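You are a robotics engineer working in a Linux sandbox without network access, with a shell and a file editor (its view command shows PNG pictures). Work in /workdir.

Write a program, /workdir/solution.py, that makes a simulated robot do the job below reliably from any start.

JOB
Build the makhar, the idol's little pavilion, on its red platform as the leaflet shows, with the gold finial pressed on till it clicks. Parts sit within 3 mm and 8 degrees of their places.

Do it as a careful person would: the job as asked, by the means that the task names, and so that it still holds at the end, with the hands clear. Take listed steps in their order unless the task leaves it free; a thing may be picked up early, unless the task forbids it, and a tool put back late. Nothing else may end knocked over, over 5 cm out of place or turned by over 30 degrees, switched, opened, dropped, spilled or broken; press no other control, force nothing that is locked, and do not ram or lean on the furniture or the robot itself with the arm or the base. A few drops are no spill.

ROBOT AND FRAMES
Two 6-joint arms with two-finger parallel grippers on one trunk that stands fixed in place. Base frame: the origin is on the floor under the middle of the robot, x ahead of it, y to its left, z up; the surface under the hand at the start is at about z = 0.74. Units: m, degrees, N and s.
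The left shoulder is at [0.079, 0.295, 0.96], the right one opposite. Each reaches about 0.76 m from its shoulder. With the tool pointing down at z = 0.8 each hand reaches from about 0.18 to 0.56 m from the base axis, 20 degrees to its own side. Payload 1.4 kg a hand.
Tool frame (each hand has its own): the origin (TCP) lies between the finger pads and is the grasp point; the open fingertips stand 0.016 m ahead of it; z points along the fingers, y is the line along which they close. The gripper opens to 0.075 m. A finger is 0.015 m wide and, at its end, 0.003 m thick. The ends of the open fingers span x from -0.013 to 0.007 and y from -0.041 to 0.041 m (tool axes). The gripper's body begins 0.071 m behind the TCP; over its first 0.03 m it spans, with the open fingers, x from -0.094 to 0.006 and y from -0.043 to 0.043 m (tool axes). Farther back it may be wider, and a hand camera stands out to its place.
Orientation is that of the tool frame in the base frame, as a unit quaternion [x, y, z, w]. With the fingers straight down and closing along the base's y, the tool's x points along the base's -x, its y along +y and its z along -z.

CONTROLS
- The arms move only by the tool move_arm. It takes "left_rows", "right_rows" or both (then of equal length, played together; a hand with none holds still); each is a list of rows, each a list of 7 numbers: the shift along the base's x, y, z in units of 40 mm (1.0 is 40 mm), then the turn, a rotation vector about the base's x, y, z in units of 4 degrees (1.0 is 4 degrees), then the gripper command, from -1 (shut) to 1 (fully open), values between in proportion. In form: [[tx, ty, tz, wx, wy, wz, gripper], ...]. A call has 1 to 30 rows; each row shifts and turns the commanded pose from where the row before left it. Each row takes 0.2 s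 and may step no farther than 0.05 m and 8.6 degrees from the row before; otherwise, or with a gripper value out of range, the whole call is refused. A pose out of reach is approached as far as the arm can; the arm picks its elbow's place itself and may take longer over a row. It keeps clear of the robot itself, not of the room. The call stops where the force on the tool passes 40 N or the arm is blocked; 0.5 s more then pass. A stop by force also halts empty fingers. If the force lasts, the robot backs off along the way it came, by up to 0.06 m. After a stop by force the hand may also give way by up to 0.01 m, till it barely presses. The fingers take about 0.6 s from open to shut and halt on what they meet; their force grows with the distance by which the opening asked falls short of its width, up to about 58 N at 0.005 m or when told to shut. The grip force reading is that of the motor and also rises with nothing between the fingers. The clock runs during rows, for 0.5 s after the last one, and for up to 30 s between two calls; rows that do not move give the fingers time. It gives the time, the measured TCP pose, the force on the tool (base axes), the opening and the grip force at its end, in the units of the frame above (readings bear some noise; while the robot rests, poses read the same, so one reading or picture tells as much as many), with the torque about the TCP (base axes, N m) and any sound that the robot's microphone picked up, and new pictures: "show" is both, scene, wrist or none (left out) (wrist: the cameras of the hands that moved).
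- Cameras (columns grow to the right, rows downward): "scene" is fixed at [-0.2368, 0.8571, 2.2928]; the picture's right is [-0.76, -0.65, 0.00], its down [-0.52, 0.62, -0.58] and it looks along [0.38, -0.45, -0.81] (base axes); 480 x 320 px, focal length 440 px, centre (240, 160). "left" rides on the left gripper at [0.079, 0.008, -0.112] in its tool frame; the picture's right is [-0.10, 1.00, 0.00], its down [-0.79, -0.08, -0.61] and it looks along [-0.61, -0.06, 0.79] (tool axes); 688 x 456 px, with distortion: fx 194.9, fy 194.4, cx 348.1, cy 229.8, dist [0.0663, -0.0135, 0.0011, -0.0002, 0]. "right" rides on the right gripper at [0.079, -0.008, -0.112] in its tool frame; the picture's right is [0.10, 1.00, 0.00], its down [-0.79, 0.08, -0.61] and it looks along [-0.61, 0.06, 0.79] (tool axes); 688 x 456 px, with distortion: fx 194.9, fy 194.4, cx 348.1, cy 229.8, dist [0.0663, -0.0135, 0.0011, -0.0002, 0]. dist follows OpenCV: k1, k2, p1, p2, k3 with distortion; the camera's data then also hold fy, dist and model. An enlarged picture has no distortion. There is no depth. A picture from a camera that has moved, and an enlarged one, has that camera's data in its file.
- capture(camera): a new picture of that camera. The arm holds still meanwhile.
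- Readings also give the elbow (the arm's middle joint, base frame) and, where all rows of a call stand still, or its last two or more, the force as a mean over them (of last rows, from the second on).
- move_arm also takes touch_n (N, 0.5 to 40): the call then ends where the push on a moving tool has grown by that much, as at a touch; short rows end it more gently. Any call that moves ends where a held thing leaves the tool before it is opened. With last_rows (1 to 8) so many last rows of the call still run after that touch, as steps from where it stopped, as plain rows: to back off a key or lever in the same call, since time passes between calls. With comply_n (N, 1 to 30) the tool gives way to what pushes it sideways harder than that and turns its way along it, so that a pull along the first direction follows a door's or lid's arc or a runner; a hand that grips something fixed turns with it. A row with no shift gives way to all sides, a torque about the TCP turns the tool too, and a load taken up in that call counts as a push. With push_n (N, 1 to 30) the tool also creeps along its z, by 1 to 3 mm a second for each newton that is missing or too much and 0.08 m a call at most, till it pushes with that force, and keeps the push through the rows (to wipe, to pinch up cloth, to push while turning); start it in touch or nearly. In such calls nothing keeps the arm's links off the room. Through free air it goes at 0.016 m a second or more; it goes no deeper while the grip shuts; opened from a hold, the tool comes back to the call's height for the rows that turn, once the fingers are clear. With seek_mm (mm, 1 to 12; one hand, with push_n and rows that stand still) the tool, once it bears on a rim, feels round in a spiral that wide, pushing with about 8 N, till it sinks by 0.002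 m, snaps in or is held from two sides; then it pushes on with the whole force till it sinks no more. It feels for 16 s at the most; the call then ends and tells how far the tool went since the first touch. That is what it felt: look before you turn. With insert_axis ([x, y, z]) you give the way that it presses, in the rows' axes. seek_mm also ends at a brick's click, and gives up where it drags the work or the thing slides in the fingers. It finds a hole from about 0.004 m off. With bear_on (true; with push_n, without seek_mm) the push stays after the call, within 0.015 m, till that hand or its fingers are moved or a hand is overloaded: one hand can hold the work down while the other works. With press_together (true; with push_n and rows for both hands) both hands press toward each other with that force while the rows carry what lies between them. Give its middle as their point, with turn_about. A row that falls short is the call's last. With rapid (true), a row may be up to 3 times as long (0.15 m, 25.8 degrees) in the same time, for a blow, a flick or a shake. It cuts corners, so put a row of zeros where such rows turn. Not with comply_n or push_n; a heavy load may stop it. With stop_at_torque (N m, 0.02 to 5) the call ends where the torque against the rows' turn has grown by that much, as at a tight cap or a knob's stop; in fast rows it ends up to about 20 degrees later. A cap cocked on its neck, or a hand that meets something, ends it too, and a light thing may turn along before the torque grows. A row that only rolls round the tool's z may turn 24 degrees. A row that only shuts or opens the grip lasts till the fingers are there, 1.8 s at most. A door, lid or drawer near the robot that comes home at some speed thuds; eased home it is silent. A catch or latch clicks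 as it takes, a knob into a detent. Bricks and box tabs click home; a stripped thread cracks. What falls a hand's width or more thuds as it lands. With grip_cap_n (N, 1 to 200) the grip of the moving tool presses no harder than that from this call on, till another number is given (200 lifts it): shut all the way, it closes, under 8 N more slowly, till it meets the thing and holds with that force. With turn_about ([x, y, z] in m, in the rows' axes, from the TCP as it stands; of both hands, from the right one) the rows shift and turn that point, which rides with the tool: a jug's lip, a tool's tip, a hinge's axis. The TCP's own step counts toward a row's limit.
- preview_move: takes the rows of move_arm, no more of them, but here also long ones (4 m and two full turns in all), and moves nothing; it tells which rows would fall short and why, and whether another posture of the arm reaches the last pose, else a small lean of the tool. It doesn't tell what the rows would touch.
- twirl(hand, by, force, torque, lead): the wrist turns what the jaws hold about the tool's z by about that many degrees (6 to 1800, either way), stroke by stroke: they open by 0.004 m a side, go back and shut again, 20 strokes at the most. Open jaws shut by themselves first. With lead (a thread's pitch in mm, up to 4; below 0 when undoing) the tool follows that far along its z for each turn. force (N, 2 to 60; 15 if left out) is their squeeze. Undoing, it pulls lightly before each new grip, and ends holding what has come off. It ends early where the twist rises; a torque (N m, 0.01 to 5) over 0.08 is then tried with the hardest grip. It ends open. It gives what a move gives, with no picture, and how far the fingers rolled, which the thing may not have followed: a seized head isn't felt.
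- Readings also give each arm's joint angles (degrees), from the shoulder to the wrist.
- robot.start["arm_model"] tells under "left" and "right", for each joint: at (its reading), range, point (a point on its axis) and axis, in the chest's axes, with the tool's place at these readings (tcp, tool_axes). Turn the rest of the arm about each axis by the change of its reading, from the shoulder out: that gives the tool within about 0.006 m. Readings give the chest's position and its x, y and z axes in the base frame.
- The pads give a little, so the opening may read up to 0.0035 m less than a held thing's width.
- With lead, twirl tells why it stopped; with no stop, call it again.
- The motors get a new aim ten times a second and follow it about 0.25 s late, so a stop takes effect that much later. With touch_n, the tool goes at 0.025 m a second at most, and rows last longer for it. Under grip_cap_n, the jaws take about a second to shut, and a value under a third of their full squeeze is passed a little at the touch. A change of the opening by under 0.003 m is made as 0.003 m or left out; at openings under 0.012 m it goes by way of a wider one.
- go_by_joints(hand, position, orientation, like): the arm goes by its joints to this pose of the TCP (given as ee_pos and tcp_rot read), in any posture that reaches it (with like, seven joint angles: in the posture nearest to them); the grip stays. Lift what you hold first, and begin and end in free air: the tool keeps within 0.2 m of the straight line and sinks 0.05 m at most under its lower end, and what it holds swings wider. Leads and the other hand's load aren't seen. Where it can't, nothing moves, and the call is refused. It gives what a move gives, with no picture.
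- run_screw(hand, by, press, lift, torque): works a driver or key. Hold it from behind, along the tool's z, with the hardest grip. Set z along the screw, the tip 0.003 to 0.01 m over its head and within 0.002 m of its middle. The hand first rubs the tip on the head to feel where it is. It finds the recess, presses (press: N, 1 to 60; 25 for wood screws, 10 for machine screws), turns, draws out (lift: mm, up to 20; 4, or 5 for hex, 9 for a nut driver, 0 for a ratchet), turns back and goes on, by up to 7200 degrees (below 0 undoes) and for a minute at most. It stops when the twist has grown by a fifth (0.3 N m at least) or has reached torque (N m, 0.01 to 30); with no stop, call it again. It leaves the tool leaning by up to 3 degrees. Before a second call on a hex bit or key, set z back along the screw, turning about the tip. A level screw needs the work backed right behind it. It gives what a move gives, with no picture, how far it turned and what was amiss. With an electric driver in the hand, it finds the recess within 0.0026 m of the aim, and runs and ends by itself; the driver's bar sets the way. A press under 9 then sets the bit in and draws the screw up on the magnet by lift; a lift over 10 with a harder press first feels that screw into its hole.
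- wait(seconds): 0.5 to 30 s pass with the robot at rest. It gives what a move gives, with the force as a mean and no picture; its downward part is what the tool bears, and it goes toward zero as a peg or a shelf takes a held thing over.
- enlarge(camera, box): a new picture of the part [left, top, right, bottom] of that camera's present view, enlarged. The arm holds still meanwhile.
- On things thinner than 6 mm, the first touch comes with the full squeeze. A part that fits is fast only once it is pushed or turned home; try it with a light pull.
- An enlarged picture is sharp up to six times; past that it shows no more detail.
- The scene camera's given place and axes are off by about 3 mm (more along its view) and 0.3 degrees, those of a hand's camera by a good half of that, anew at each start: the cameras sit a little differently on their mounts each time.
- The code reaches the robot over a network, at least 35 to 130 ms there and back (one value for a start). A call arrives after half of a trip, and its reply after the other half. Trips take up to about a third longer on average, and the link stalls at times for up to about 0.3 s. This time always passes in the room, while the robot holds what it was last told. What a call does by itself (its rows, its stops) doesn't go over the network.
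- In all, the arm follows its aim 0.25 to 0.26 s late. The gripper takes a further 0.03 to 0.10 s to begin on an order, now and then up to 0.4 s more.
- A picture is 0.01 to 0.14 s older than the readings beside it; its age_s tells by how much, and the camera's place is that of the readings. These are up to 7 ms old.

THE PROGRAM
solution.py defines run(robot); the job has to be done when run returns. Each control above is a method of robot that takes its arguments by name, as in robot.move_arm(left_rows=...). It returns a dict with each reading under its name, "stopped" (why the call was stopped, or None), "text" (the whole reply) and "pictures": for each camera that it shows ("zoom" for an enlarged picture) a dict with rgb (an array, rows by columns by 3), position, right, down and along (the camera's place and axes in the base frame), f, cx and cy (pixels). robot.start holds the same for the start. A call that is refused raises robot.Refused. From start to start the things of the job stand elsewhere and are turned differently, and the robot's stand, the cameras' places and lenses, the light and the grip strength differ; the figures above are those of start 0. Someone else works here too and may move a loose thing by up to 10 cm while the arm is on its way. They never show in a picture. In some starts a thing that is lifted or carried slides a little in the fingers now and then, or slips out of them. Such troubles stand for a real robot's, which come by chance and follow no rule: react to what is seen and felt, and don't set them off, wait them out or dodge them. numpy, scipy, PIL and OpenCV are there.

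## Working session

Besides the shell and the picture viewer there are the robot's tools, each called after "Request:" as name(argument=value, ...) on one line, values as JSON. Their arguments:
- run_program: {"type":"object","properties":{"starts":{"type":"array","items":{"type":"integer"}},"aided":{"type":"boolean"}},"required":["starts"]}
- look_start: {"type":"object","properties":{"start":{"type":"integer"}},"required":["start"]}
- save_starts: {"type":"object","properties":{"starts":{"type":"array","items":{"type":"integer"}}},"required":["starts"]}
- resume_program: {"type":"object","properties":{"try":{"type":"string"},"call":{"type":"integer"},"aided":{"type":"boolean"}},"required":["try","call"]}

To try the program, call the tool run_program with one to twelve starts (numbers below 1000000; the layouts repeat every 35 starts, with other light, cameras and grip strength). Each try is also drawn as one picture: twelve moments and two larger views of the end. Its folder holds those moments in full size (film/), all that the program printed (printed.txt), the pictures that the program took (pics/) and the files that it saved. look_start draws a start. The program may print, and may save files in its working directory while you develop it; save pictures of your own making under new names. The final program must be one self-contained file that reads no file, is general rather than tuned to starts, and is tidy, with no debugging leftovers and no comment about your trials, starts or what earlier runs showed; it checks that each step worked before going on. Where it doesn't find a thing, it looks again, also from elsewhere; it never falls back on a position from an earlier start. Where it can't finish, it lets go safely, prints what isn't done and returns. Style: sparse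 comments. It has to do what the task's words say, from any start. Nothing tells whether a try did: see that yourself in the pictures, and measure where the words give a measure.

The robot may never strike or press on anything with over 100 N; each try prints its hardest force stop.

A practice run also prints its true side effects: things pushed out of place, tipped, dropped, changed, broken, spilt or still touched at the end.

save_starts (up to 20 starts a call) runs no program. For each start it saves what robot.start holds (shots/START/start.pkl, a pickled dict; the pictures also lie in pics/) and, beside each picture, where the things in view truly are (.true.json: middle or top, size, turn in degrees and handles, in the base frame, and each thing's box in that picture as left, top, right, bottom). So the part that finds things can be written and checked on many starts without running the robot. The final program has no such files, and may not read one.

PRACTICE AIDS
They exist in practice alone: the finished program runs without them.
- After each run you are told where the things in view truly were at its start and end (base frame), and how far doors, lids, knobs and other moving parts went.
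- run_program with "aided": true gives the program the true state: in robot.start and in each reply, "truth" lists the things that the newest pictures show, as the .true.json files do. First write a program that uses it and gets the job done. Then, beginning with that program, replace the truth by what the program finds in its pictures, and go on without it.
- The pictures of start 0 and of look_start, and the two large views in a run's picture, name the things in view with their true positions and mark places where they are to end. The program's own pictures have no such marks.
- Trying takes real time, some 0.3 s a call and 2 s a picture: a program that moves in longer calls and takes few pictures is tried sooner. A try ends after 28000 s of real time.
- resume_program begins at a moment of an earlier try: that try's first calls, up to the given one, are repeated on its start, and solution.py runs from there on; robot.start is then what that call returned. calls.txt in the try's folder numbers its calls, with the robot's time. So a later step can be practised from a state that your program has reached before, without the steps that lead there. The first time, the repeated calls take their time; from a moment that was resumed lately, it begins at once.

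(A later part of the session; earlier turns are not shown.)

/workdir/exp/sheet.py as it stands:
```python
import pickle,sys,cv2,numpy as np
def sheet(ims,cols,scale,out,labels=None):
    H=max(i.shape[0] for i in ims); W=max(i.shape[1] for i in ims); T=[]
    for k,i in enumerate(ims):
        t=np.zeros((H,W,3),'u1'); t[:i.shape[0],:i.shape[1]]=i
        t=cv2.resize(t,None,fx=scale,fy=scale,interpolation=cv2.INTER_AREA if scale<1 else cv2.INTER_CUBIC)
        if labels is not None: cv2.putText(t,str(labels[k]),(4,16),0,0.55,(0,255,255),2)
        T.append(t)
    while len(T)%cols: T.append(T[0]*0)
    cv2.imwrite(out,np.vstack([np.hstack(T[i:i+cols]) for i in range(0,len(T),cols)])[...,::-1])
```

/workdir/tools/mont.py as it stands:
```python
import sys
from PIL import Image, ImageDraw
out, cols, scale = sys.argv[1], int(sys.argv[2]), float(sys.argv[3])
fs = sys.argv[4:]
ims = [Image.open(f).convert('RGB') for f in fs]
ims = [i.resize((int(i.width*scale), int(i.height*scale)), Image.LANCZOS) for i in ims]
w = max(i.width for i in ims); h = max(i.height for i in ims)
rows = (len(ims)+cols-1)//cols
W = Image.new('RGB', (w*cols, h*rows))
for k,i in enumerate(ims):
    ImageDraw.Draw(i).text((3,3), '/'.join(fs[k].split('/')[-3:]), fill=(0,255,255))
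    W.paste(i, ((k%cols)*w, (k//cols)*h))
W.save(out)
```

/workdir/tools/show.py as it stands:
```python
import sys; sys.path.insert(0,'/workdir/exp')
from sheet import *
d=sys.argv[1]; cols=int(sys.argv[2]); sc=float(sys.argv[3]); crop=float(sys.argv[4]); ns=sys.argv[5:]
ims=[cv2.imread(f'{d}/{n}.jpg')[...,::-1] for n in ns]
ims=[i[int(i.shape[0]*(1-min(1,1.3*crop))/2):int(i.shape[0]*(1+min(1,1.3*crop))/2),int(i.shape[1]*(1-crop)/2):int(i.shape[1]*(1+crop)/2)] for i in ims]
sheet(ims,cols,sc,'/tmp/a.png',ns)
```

```bash
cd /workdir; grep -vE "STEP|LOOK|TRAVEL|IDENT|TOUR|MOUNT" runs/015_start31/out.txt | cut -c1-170
```

```text
110 CHECKPOINT seat real 76 cpu 8 sim 44
110 PLAN seat [0.4]
110 PICK seat right rest [0.35 0.14 0.77] lean 23 grasp [-6.6   0.   20.09] [ 0.38  0.   -0.92]
116 WIDTH 51.4 for 52.0
119 HELD [2.36 0.76] width 51.4
119 INSERT seat right [0.   0.01 0.03] lean 23 [ 34.58  43.09  89.17  31.74 -16.53  43.42]
119 OBSERVER 1.9 [0.55 0.12 0.84]
134 HOVER [ 0.08 -0.13  5.12  0.05  0.09 -0.  ] sd [0.69 0.92 0.65]
135 ENTRY [-0.33 -0.93 -6.26 -0.11 -0.08  0.01]
136 SEATED [-0.7  -1.22  0.36 -0.15  0.21 -0.04]
143 PLACED seat [0.43 1.04] [ 0.29 -0.29  0.24 -1.    0.29 -0.08] 0
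143 CHECKPOINT back panel real 118 cpu 9 sim 81
143 PLAN back panel [0.4]
143 PICK back panel right rest [ 0.48 -0.43  0.85] lean 7 grasp [-3.76  0.   93.56] [ 0.13  0.   -0.99]
147 TROUBLE the back panel has moved
147 PLAN back panel [0.4]
147 PICK back panel right rest [ 0.49 -0.43  0.83] lean 11 grasp [-3.76  0.   93.56] [ 0.13 -0.   -0.99]
153 WIDTH 5.3 for 6.0
156 HELD [6.93 4.66] width 5.3
156 INSERT back panel right [0.   0.06 0.02] lean 5 [24.58 44.38 71.58 62.1  -4.24 38.43]
156 OBSERVER 1.2 [0.49 0.04 0.94]
171 HOVER [-0.18  0.45  3.49 -0.25 -0.34  0.22] sd [0.17 0.2  0.21]
173 ENTRY [ 1.86  2.91 -0.35  0.53 -0.64  0.02]
173 BLOCKED 11.7 of 12.0
181 HOVER [ 0.79  0.56  4.66 -0.02 -0.18  0.02] sd [0.44 0.43 0.41]
183 ENTRY [ 0.17 -0.1  -5.56  0.14 -0.29 -0.03]
184 SEATED [-0.41 -0.17 -0.37  0.11 -0.19  0.11]
191 PLACED back panel [0.63 0.98] [ 0.16  0.49 -0.58  0.44  0.08  0.87] 0
191 CHECKPOINT railing real 171 cpu 11 sim 121
191 PLAN railing [0.6, 0.6]
191 PICK railing right rest [ 0.44 -0.21  0.79] lean 23 grasp [12.55  0.   41.32] [ 0.38 -0.   -0.92]
196 TROUBLE the railing has moved
196 PLAN railing [1.0, 0.6]
196 PICK railing right rest [ 0.44 -0.34  0.79] lean 23 grasp [12.55  0.   41.32] [ 0.38 -0.   -0.92]
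203 WIDTH 5.0 for 6.0
206 HELD [2.86 2.1 ] width 5.0
206 INSERT railing right [-0.08  0.    0.02] lean 23 [ 25.6   61.17  52.71  50.97  17.11 -48.61]
206 OBSERVER 1.5 [0.42 0.02 0.89]
225 HOVER [ 2.1   1.17  5.8   0.35 -0.44 -0.11] sd [1.09 1.07 0.96]
227 ENTRY [ 1.94  1.26 -2.65  0.25 -0.61 -0.14]
227 BLOCKED 9.4 of 12.0
237 HOVER [ 0.36  0.17  3.68  0.1  -0.03  0.2 ] sd [1.08 1.05 0.96]
239 ENTRY [ 2.47  1.48 -2.1   0.37 -0.61  0.2 ]
239 BLOCKED 9.9 of 12.0
249 HOVER [-4.99 -2.69 -0.2  -0.38  0.97 -0.11] sd [0.64 0.63 0.72]
251 ENTRY [-2.6  -1.   -2.82 -0.19  0.37  0.09]
251 BLOCKED 9.2 of 12.0
260 HOVER [-0.33  0.26  1.25  0.11  0.09  0.15] sd [1.09 1.03 0.96]
262 ENTRY [ 2.53  1.66 -1.94  0.31 -0.6   0.08]
262 BLOCKED 10.1 of 12.0
271 HOVER [ 0.87 -0.16  5.72 -0.05 -0.16  0.03] sd [0.79 0.79 0.77]
273 ENTRY [-0.2  -0.62 -3.87 -0.07  0.08  0.04]
273 BLOCKED 8.1 of 12.0
283 HOVER [-0.54 -0.25  5.05 -0.06  0.12 -0.12] sd [0.81 0.81 0.76]
285 ENTRY [ 2.3   1.08 -1.42  0.2  -0.46 -0.01]
285 BLOCKED 10.6 of 12.0
294 HOVER [ 0.54 -0.43  4.19 -0.04 -0.01 -0.01] sd [0.55 0.56 0.58]
296 ENTRY [ 1.57  0.85 -1.05  0.3  -0.43  0.13]
296 BLOCKED 11.0 of 12.0
306 HOVER [-0.46 -0.22  3.48 -0.06  0.07 -0.06] sd [1.08 1.04 0.95]
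308 ENTRY [ 1.97  1.23 -1.13  0.26 -0.49 -0.1 ]
308 BLOCKED 10.9 of 12.0
309 TROUBLE the railing won't go in
309 INSERT railing right [-0.08  0.    0.02] lean 24 [ 26.01  59.17  57.31  47.13  17.79 -48.99]
309 OBSERVER 0.9 [ 0.41 -0.01  0.89]
326 HOVER [0.43 0.31 6.27 0.07 0.12 0.02] sd [1.18 0.97 0.96]
328 ENTRY [ 1.07  0.21 -3.    0.15 -0.14  0.  ]
328 BLOCKED 9.0 of 12.0
335 HOVER [-0.78  0.15  4.   -0.08  0.13  0.06] sd [1.11 0.91 0.88]
337 ENTRY [-0.42  0.43 -2.03  0.06  0.1   0.05]
337 BLOCKED 10.0 of 12.0
347 HOVER [-5.68 -2.31 -0.53 -0.51  1.02  0.11] sd [1.16 0.95 0.98]
349 ENTRY [-2.93 -0.97 -2.8  -0.17  0.54 -0.11]
349 BLOCKED 9.2 of 12.0
359 HOVER [ 1.54  0.92  3.87  0.13 -0.26 -0.14] sd [1.17 0.98 0.93]
360 ENTRY [ 2.24  0.37 -4.86  0.16 -0.48  0.01]
361 SEATED [ 1.67  0.79  0.    0.28 -0.66  0.13]
368 PLACED railing [1.75 1.78] [ 0.9  -0.15 -1.35 -0.16  0.46  1.71] 0
368 CHECKPOINT railing real 404 cpu 16 sim 263
368 PLAN railing [0.3]
368 PICK railing right rest [ 0.44 -0.23  0.79] lean 1 grasp [-4.71  0.   47.99] [ 0.26  0.   -0.97]
370 TROUBLE the railing has moved
370 PLAN railing [0.5]
370 PICK railing right rest [ 0.43 -0.23  0.78] lean 6 grasp [15.94  0.   43.33] [-0.13 -0.   -0.99]
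372 TROUBLE the railing has moved
372 PLAN railing [0.2]
372 PICK railing right rest [ 0.44 -0.23  0.8 ] lean 6 grasp [-3.89  0.   48.55] [ 0.13  0.   -0.99]
380 TROUBLE the fingers don't get round the railing
402 PLAN railing [0.2]
402 PICK railing right rest [ 0.43 -0.23  0.8 ] lean 8 grasp [-3.  0. 49.] [-0.  0. -1.]
408 WIDTH 5.0 for 6.0
411 HELD [2.93 3.54] width 5.0
411 INSERT railing right [0.08 0.   0.02] lean 1 [ 43.33  48.32  75.99  56.34  -1.16 -31.91]
411 OBSERVER 1.9 [0.34 0.11 0.9 ]
427 HOVER [-0.29 -0.05  3.33 -0.18  0.04 -0.01] sd [1.32 1.45 1.52]
429 ENTRY [ 1.05  1.22 -0.69  0.24 -0.29 -0.01]
429 BLOCKED 11.3 of 12.0
438 HOVER [ 0.5   0.31  4.21  0.14 -0.13  0.05] sd [0.91 1.05 1.18]
440 ENTRY [ 1.8   1.73  1.33  0.41 -0.32  0.31]
440 BLOCKED 13.3 of 12.0
446 HOVER [ 0.13 -0.58  3.3  -0.16 -0.05  0.06] sd [0.49 0.55 0.66]
448 ENTRY [ 0.7   0.42  1.08  0.07 -0.17  0.01]
448 BLOCKED 13.1 of 12.0
456 HOVER [ 0.21 -0.66  2.73 -0.05  0.08  0.11] sd [1.31 1.44 1.6 ]
458 ENTRY [ 0.17 -0.76  0.07 -0.23 -0.13  0.14]
458 BLOCKED 12.1 of 12.0
467 HOVER [ 0.29  0.86  5.14  0.16 -0.07  0.06] sd [0.6  0.67 0.83]
469 ENTRY [ 1.05  0.8   0.9   0.06 -0.27  0.06]
469 BLOCKED 12.9 of 12.0
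476 HOVER [ 0.5  -0.47  2.79  0.03 -0.13 -0.1 ] sd [0.86 0.96 1.04]
478 ENTRY [ 0.05 -0.47  1.17 -0.13 -0.13  0.06]
478 BLOCKED 13.2 of 12.0
488 HOVER [-0.68 -0.74  4.29 -0.15  0.07  0.01] sd [0.87 0.98 1.06]
490 ENTRY [-0.72 -0.91  2.93 -0.17  0.09  0.01]
490 BLOCKED 14.9 of 12.0
498 HOVER [-0.11 -0.61  1.88 -0.16  0.01 -0.23] sd [1.32 1.45 1.56]
500 ENTRY [ 0.42  0.2  -0.37  0.07 -0.39  0.07]
500 BLOCKED 11.6 of 12.0
501 TROUBLE the railing won't go in
501 INSERT railing right [0.08 0.   0.02] lean 1 [ 43.46  46.63  79.77  53.04  -0.55 -35.5 ]
501 OBSERVER 2.0 [0.34 0.11 0.9 ]
519 HOVER [-0.1  -0.6   3.76 -0.11  0.05  0.05] sd [1.32 1.45 1.61]
521 ENTRY [ 1.83  2.44  0.19  0.44 -0.54 -0.15]
521 BLOCKED 12.2 of 12.0
531 HOVER [-1.64 -1.61  3.   -0.17  0.27  0.01] sd [0.91 1.02 1.18]
533 ENTRY [-1.26 -0.79  1.78 -0.1   0.17 -0.03]
533 BLOCKED 13.8 of 12.0
541 HOVER [-0.06 -0.98  1.81 -0.23  0.14  0.09] sd [0.58 0.62 0.72]
543 ENTRY [ 0.01  0.09 -0.28  0.04 -0.07  0.02]
543 BLOCKED 11.7 of 12.0
548 HOVER [ 0.08  0.31  3.92 -0.25 -0.04 -0.1 ] sd [0.77 0.85 0.91]
550 ENTRY [ 2.19  2.22 -0.96  0.64 -0.59  0.06]
550 BLOCKED 11.0 of 12.0
557 HOVER [ 0.08  0.79  5.75  0.    0.12 -0.08] sd [0.83 0.9  0.96]
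559 ENTRY [ 1.9   2.1  -0.18  0.43 -0.47 -0.05]
559 BLOCKED 11.8 of 12.0
564 HOVER [-0.29  0.21  2.93  0.06  0.06 -0.01] sd [0.77 0.85 0.92]
566 ENTRY [ 1.92  2.26 -0.67  0.5  -0.46  0.04]
566 BLOCKED 11.3 of 12.0
574 HOVER [-0.42  0.33  5.29  0.03  0.09  0.05] sd [0.86 0.97 1.15]
576 ENTRY [ 1.64  1.74  0.48  0.24 -0.58  0.13]
576 BLOCKED 12.5 of 12.0
583 HOVER [ 0.71 -0.28  4.32 -0.08 -0.09  0.06] sd [0.54 0.6  0.7 ]
585 ENTRY [ 0.07  0.23  1.47  0.   -0.03  0.  ]
585 BLOCKED 13.5 of 12.0
586 TROUBLE the railing won't go in
586 INSERT railing right [0.08 0.   0.02] lean 5 [ 44.82  49.12  76.12  56.26  -4.48 -31.67]
586 OBSERVER 2.1 [0.33 0.13 0.84]
594 HOVER [ 0.81  0.2   4.77  0.06 -0.17 -0.01] sd [1.02 1.22 0.88]
596 ENTRY [ 0.78  0.6   0.23  0.02 -0.12 -0.  ]
596 BLOCKED 12.2 of 12.0
604 HOVER [-0.22 -0.78  1.46 -0.1  -0.03 -0.1 ] sd [1.01 1.16 0.87]
606 ENTRY [-0.71 -0.7   0.03 -0.06  0.09  0.01]
606 BLOCKED 12.0 of 12.0
612 HOVER [-0.34 -0.08  3.58  0.08  0.18 -0.05] sd [0.68 0.77 0.65]
614 ENTRY [ 0.82  0.82  0.51  0.12 -0.11 -0.04]
614 BLOCKED 12.5 of 12.0
620 HOVER [-0.16 -0.6   2.4  -0.11  0.09  0.07] sd [0.55 0.58 0.56]
622 ENTRY [-0.58  1.04 -5.27  0.24  0.02  0.11]
623 SEATED [-0.21 -0.    0.9   0.11 -0.08 -0.1 ]
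629 PLACED railing [0.57 0.63] [ 0.76  0.32  0.01 -0.04 -0.63 -0.03] 0
629 CHECKPOINT pillar real 743 cpu 24 sim 467
629 END placed 4 real 743 cpu 24 sim 467 mem 592
```

```bash
cd /workdir && grep -vE "STEP|LOOK|TRAVEL|IDENT|TOUR|MOUNT" runs/015_start0/out.txt | cut -c1-170 | head -70
```

```text
103 CHECKPOINT seat real 65 cpu 8 sim 44
103 PLAN seat [0.5]
103 PICK seat left rest [0.32 0.24 0.77] lean 22 grasp [ 1.06  0.   22.39] [-0.38  0.   -0.92]
109 WIDTH 51.3 for 52.0
112 HELD [0.46 1.  ] width 51.3
112 INSERT seat left [0.   0.01 0.03] lean 22 [ -16.75   51.28   80.99   42.57  -20.95 -105.02]
112 OBSERVER 2.1 [ 0.38 -0.04  0.87]
124 HOVER [ 0.21  0.67  3.42  0.21 -0.25  0.02] sd [0.14 0.14 0.14]
125 ENTRY [ 0.34  0.25 -4.59  0.05 -0.25  0.  ]
126 SEATED [ 0.64 -0.17  0.73 -0.05 -0.16 -0.01]
133 PLACED seat [0.41 2.28] [-0.06  0.06  0.33  0.53 -1.17 -1.89] 0
133 CHECKPOINT back panel real 101 cpu 9 sim 73
133 PLAN back panel [1.1]
133 PICK back panel right rest [ 0.47 -0.34  0.84] lean 52 grasp [-6.59  0.   89.27] [ 0.79 -0.   -0.61]
139 WIDTH 5.4 for 6.0
142 HELD [3.65 3.03] width 5.1
142 INSERT back panel right [0.   0.06 0.02] lean 52 [ 28.21  63.16  49.4   31.84  41.   -42.55]
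142 OBSERVER 1.1 [0.42 0.12 0.91]
160 HOVER [ 0.32  0.33  5.74 -0.02 -0.25 -0.01] sd [0.76 0.7  0.68]
162 ENTRY [ 2.64  2.   -0.03  0.42 -0.59 -0.13]
162 BLOCKED 12.0 of 12.0
168 HOVER [ 0.05 -0.01  2.29  0.01 -0.04 -0.04] sd [0.8  0.67 0.71]
170 ENTRY [ 2.65  2.3   0.32  0.6  -0.47 -0.25]
170 BLOCKED 12.3 of 12.0
180 HOVER [ 0.92 -0.93  1.82 -0.07 -0.17 -0.14] sd [0.76 0.72 0.79]
182 ENTRY [ 4.18  1.07 -0.17  0.4  -0.65 -0.18]
182 BLOCKED 11.8 of 12.0
192 HOVER [-1.77  0.02  4.31 -0.11  0.32  0.03] sd [0.85 0.79 0.78]
194 ENTRY [-0.89  1.12 -1.76  0.19  0.2  -0.07]
194 BLOCKED 10.2 of 12.0
204 HOVER [-0.13  0.02  3.21 -0.02  0.16  0.07] sd [0.81 0.75 0.72]
206 ENTRY [ 2.94  2.69 -0.61  0.6  -0.6   0.05]
206 BLOCKED 11.4 of 12.0
213 HOVER [-0.19 -0.46  4.45 -0.21 -0.11  0.08] sd [0.72 0.65 0.62]
215 ENTRY [-0.47  1.32 -1.66  0.31 -0.03  0.1 ]
215 BLOCKED 10.3 of 12.0
225 HOVER [-1.12 -0.35  4.09 -0.13  0.21  0.  ] sd [0.8  0.74 0.73]
226 ENTRY [-1.94 -0.23 -5.05 -0.01  0.19  0.12]
227 SEATED [-2.18  0.13  2.    0.03  0.23  0.02]
234 PLACED back panel [1.34 1.08] [ 0.11 -1.7   0.25 -0.39  0.18  0.98] 0
234 CHECKPOINT railing real 208 cpu 12 sim 151
234 PLAN railing [0.2, 0.5]
234 PICK railing left rest [ 0.44 -0.12  0.8 ] lean 38 grasp [-6.64 -0.   45.73] [ 0.61  0.   -0.79]
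239 TROUBLE the railing has moved
239 PLAN railing [0.3, 0.5]
239 PICK railing left rest [ 0.43 -0.12  0.79] lean 35 grasp [-7.07 -0.   44.83] [ 0.71  0.   -0.71]
245 WIDTH 6.1 for 6.0
248 HELD [4.61 5.35] width 5.1
248 INSERT railing left [-0.08  0.    0.02] lean 49 [-24.46  28.77 125.82 -20.94  17.27 -18.51]
248 OBSERVER inf None
261 HOVER [-0.05 -0.54  4.54  0.09 -0.13 -0.06] sd [1.31 0.45 1.35]
263 ENTRY [ 2.32 -0.32 -5.89  0.   -0.39  0.14]
266 BLOCKED 4.6 of 12.0
270 HOVER [ 0.53 -0.26  4.82 -0.14 -0.31 -0.01] sd [1.11 0.23 1.16]
272 ENTRY [ 1.78 -1.19 -4.63 -0.23 -0.59  0.  ]
275 BLOCKED 3.9 of 12.0
281 HOVER [-0.76 -0.27  3.81  0.02  0.08 -0.18] sd [1.07 0.38 1.14]
282 ENTRY [ 1.49 -1.28 -5.1  -0.04 -0.31 -0.12]
285 SEATED [ 3.45 -1.24  2.8   0.   -0.96 -0.56]
291 PLACED railing [3.7  1.69] [ 0.78  4.16 -0.81  1.52  0.63 -0.38] 0
291 TROUBLE the railing doesn't sit right
291 PLAN railing [0.2, 0.6]
291 PICK railing left rest [0.49 0.15 0.8 ] lean 31 grasp [-6.1   0.   46.56] [ 0.5   0.   -0.87]
297 WIDTH 5.1 for 6.0
300 HELD [3.61 2.62] width 5.1
300 INSERT railing left [-0.08  0.    0.02] lean 29 [-21.97  34.25 103.36  15.09  10.71 -19.26]
300 OBSERVER 1.7 [ 0.46 -0.06  0.86]
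319 HOVER [ 0.11  0.11  4.29  0.06 -0.07  0.01] sd [0.79 0.41 1.15]
321 ENTRY [ 4.05 -1.31 -1.86 -0.3  -0.82 -0.09]
321 BLOCKED 10.1 of 12.0
```

```bash
cd /workdir && awk '$1>=191 && $1<=237' runs/015_start31/out.txt | grep LOOK | cut -c1-150;  awk '$1>=411 && $1<=432' runs/015_start31/out.txt | grep LOOK | cut -c1-150
```

```text
191 LOOK left back panel share 0.60 n 88 q 0.88 s 16 [-19.44  -1.55  16.53  -2.66   2.82   0.09] 6 #128
194 LOOK right railing share 0.63 n 68 q 0.82 s 4 [-0.37  3.07 -2.05  0.36  0.33  0.44]  #129
196 LOOK right railing share 0.61 n 61 q 0.78 s 8 [ -0.62  -4.08 -12.27 -15.21  -1.99   2.31] 6 #130
199 LOOK right railing share 0.63 n 68 q 0.80 s 1 [ 0.3  -0.82  0.18 -0.19 -0.21 -0.  ]  #131
201 LOOK right railing share 0.61 n 66 q 0.75 s 12 [  1.81 -10.93  -6.81  -5.37  -1.09   0.07] 0.8 #132
206 LOOK right railing share 0.71 n 86 q 0.74 s 4 [ 0.95 -1.29 -3.86  0.4  -0.5   2.15]  #133
208 LOOK left platform share 0.81 n 300 q 0.82 s 4 [-0.16  1.43 -0.79 -0.09  0.09  0.12]  #134
210 LOOK right platform share 0.34 n 240 q 0.90 s 3 [ 0.99 -0.62 -0.67  0.07 -0.16  0.06]  #135
211 LOOK right railing share 0.76 n 98 q 0.68 s 9 [-0.6  -0.31 -0.01  3.72 -0.44  1.54]  #136
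212 LOOK left platform share 0.81 n 300 q 0.81 s 0 [ 0.11 -0.09 -0.14 -0.09 -0.01  0.06]  #137
213 LOOK left railing share 0.83 n 92 q 0.83 s 53 [ 2.38 -3.97  2.82 -2.5   1.5  -1.53] 0.8 #138
217 LOOK right platform share 0.28 n 211 q 0.87 s 5 [ 0.59 -0.96  0.75 -0.01  0.06 -0.01]  #139
218 LOOK right railing share 0.75 n 96 q 0.65 s 5 [-1.    0.06 -0.06  5.62 -2.07  1.64] 0.8 #140
219 LOOK left platform share 0.76 n 300 q 0.79 s 5 [-0.29  0.74 -0.95  0.01 -0.02  0.13]  #141
220 LOOK left railing share 0.78 n 88 q 0.77 s 15 [ 5.97 -4.68 -3.13 -4.02  1.34 -2.44] 1.5 #142
229 LOOK right platform share 0.29 n 213 q 0.95 s 2 [ 0.17 -0.83  0.02 -0.08 -0.04  0.07]  #143
230 LOOK right railing share 0.78 n 94 q 0.67 s 7 [-3.37  2.2   1.63  4.78 -1.29  2.35] 0.8 #144
231 LOOK left platform share 0.74 n 300 q 0.80 s 4 [-1.    0.99  0.27  0.03  0.02  0.09]  #145
232 LOOK left railing share 0.78 n 86 q 0.68 s 13 [ 5.7  -4.79 -2.6  -2.89  1.39 -2.08] 1.5 #146
411 LOOK right railing share 0.51 n 59 q 0.76 s 7 [-1.25  0.21 -6.79  0.07  0.42  3.57]  #218
413 LOOK left platform share 0.72 n 300 q 0.69 s 8 [ 0.83 -1.86 -1.49 -0.05 -0.1  -0.04]  #219
416 LOOK right platform share 0.56 n 300 q 0.85 s 21 [ 1.49 -3.39 -0.02 -0.06  0.04 -0.3 ] 0.4 #220
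417 LOOK right railing share 0.54 n 58 q 0.80 s 10 [  1.26   6.41 -11.8    2.71  -0.45  -1.4 ] 0.8 #221
418 LOOK left platform share 0.48 n 300 q 0.79 s 4 [ 1.81 -0.62 -0.3  -0.01 -0.25  0.36]  #222
419 LOOK left railing share 0.32 n 43 q 0.95 s 55 [ 0.75 -1.97  7.41 -2.21  2.01  0.33] 0.8 #223
422 LOOK right platform share 0.51 n 300 q 0.86 s 17 [-0.85  1.62  1.3   0.05  0.09  0.17] 0.4 #224
423 LOOK right railing share 0.65 n 58 q 0.78 s 7 [ 0.12  3.73 -9.76  1.84 -2.02 -0.75] 0.8 #225
424 LOOK left platform share 0.40 n 270 q 0.84 s 14 [ 1.18 -1.57 -4.96  0.58 -0.38  0.28]  #226
425 LOOK left railing share 0.34 n 53 q 0.93 s 7 [-0.14 -0.85  1.32 -6.71 -0.07 -2.34] 1.5 #227
431 LOOK right platform share 0.60 n 300 q 0.88 s 8 [-0.81 -1.02 -0.32 -0.32  0.25 -0.09]  #228
432 LOOK right railing share 0.49 n 56 q 0.78 s 11 [-0.2   4.28 -9.    6.54 -0.22  1.88] 1.5 #229
```

```bash
cd /workdir && python3 tools/show.py runs/015_start31/k 3 0.75 0.9 128 130 132 136 138 142 221 223 226
```

```text
(no output)
```

View /tmp/a.png

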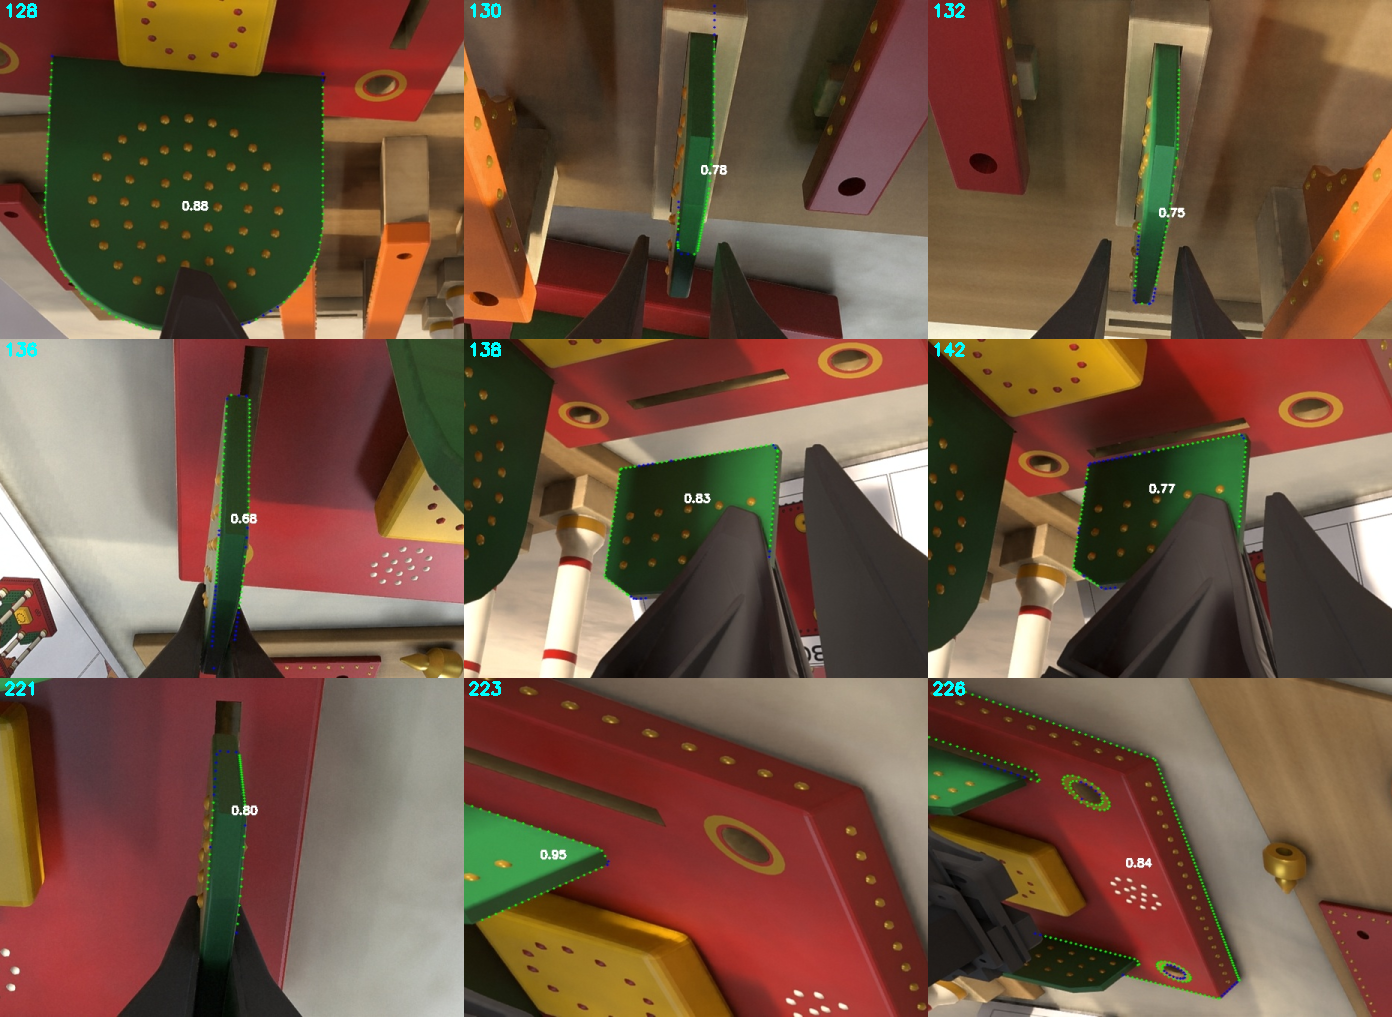

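```bash
cd /workdir && ls runs/005_start10/pics runs/006_start10/pics | grep -c png; python3 tools/mont.py /tmp/a.png 6 0.3 runs/002_start10/pics/*_zoom.png runs/004_start0/pics/*zoom.png runs/005_start10/pics/*zoom.png | tail -1; python3 -c "
import cv2; print(cv2.imread('/tmp/a.png').shape)"
```

```text
24
(405, 1236, 3)
```

View /workdir/runs/002_start10/pics/003_zoom.png

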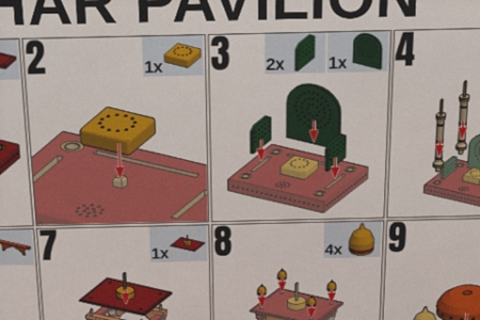

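View /workdir/runs/002_start10/pics/004_zoom.png

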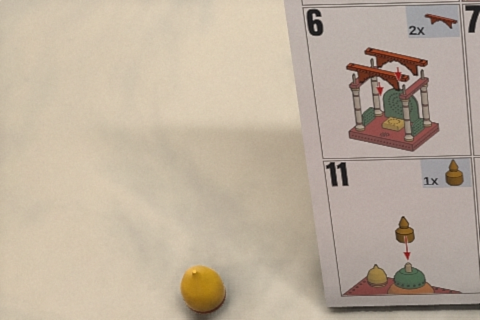

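```bash
cd /workdir && grep -E "LOOK.*(back panel)" runs/015_start31/out.txt | awk '{print $1,$3,$NF}' | tr '\n' ';'; echo; grep -E "LOOK.*(beam|arch)" runs/015_start31/out.txt | awk '{print $1,$3,$4,$NF}' | tr '\n' ';'
```

```text
27 right #24;44 left #40;65 right #61;145 right #107;147 right #108;149 right #109;151 right #110;156 right #111;161 right #114;163 left #116;169 right #118;171 left #120;176 right #122;178 left #124;189 right #126;191 left #128;
28 right arch #25;28 right arch #26;31 right beam #30;32 right beam #31;45 left arch #41;45 left arch #42;48 left beam #46;49 left beam #47;66 right arch #62;67 right arch #63;71 right beam #67;72 right beam #68;
```

```bash
cd /workdir && python3 tools/show.py runs/015_start31/k 3 0.65 1 24 108 114 25 41 46 62 67 133
```

```text
(no output)
```

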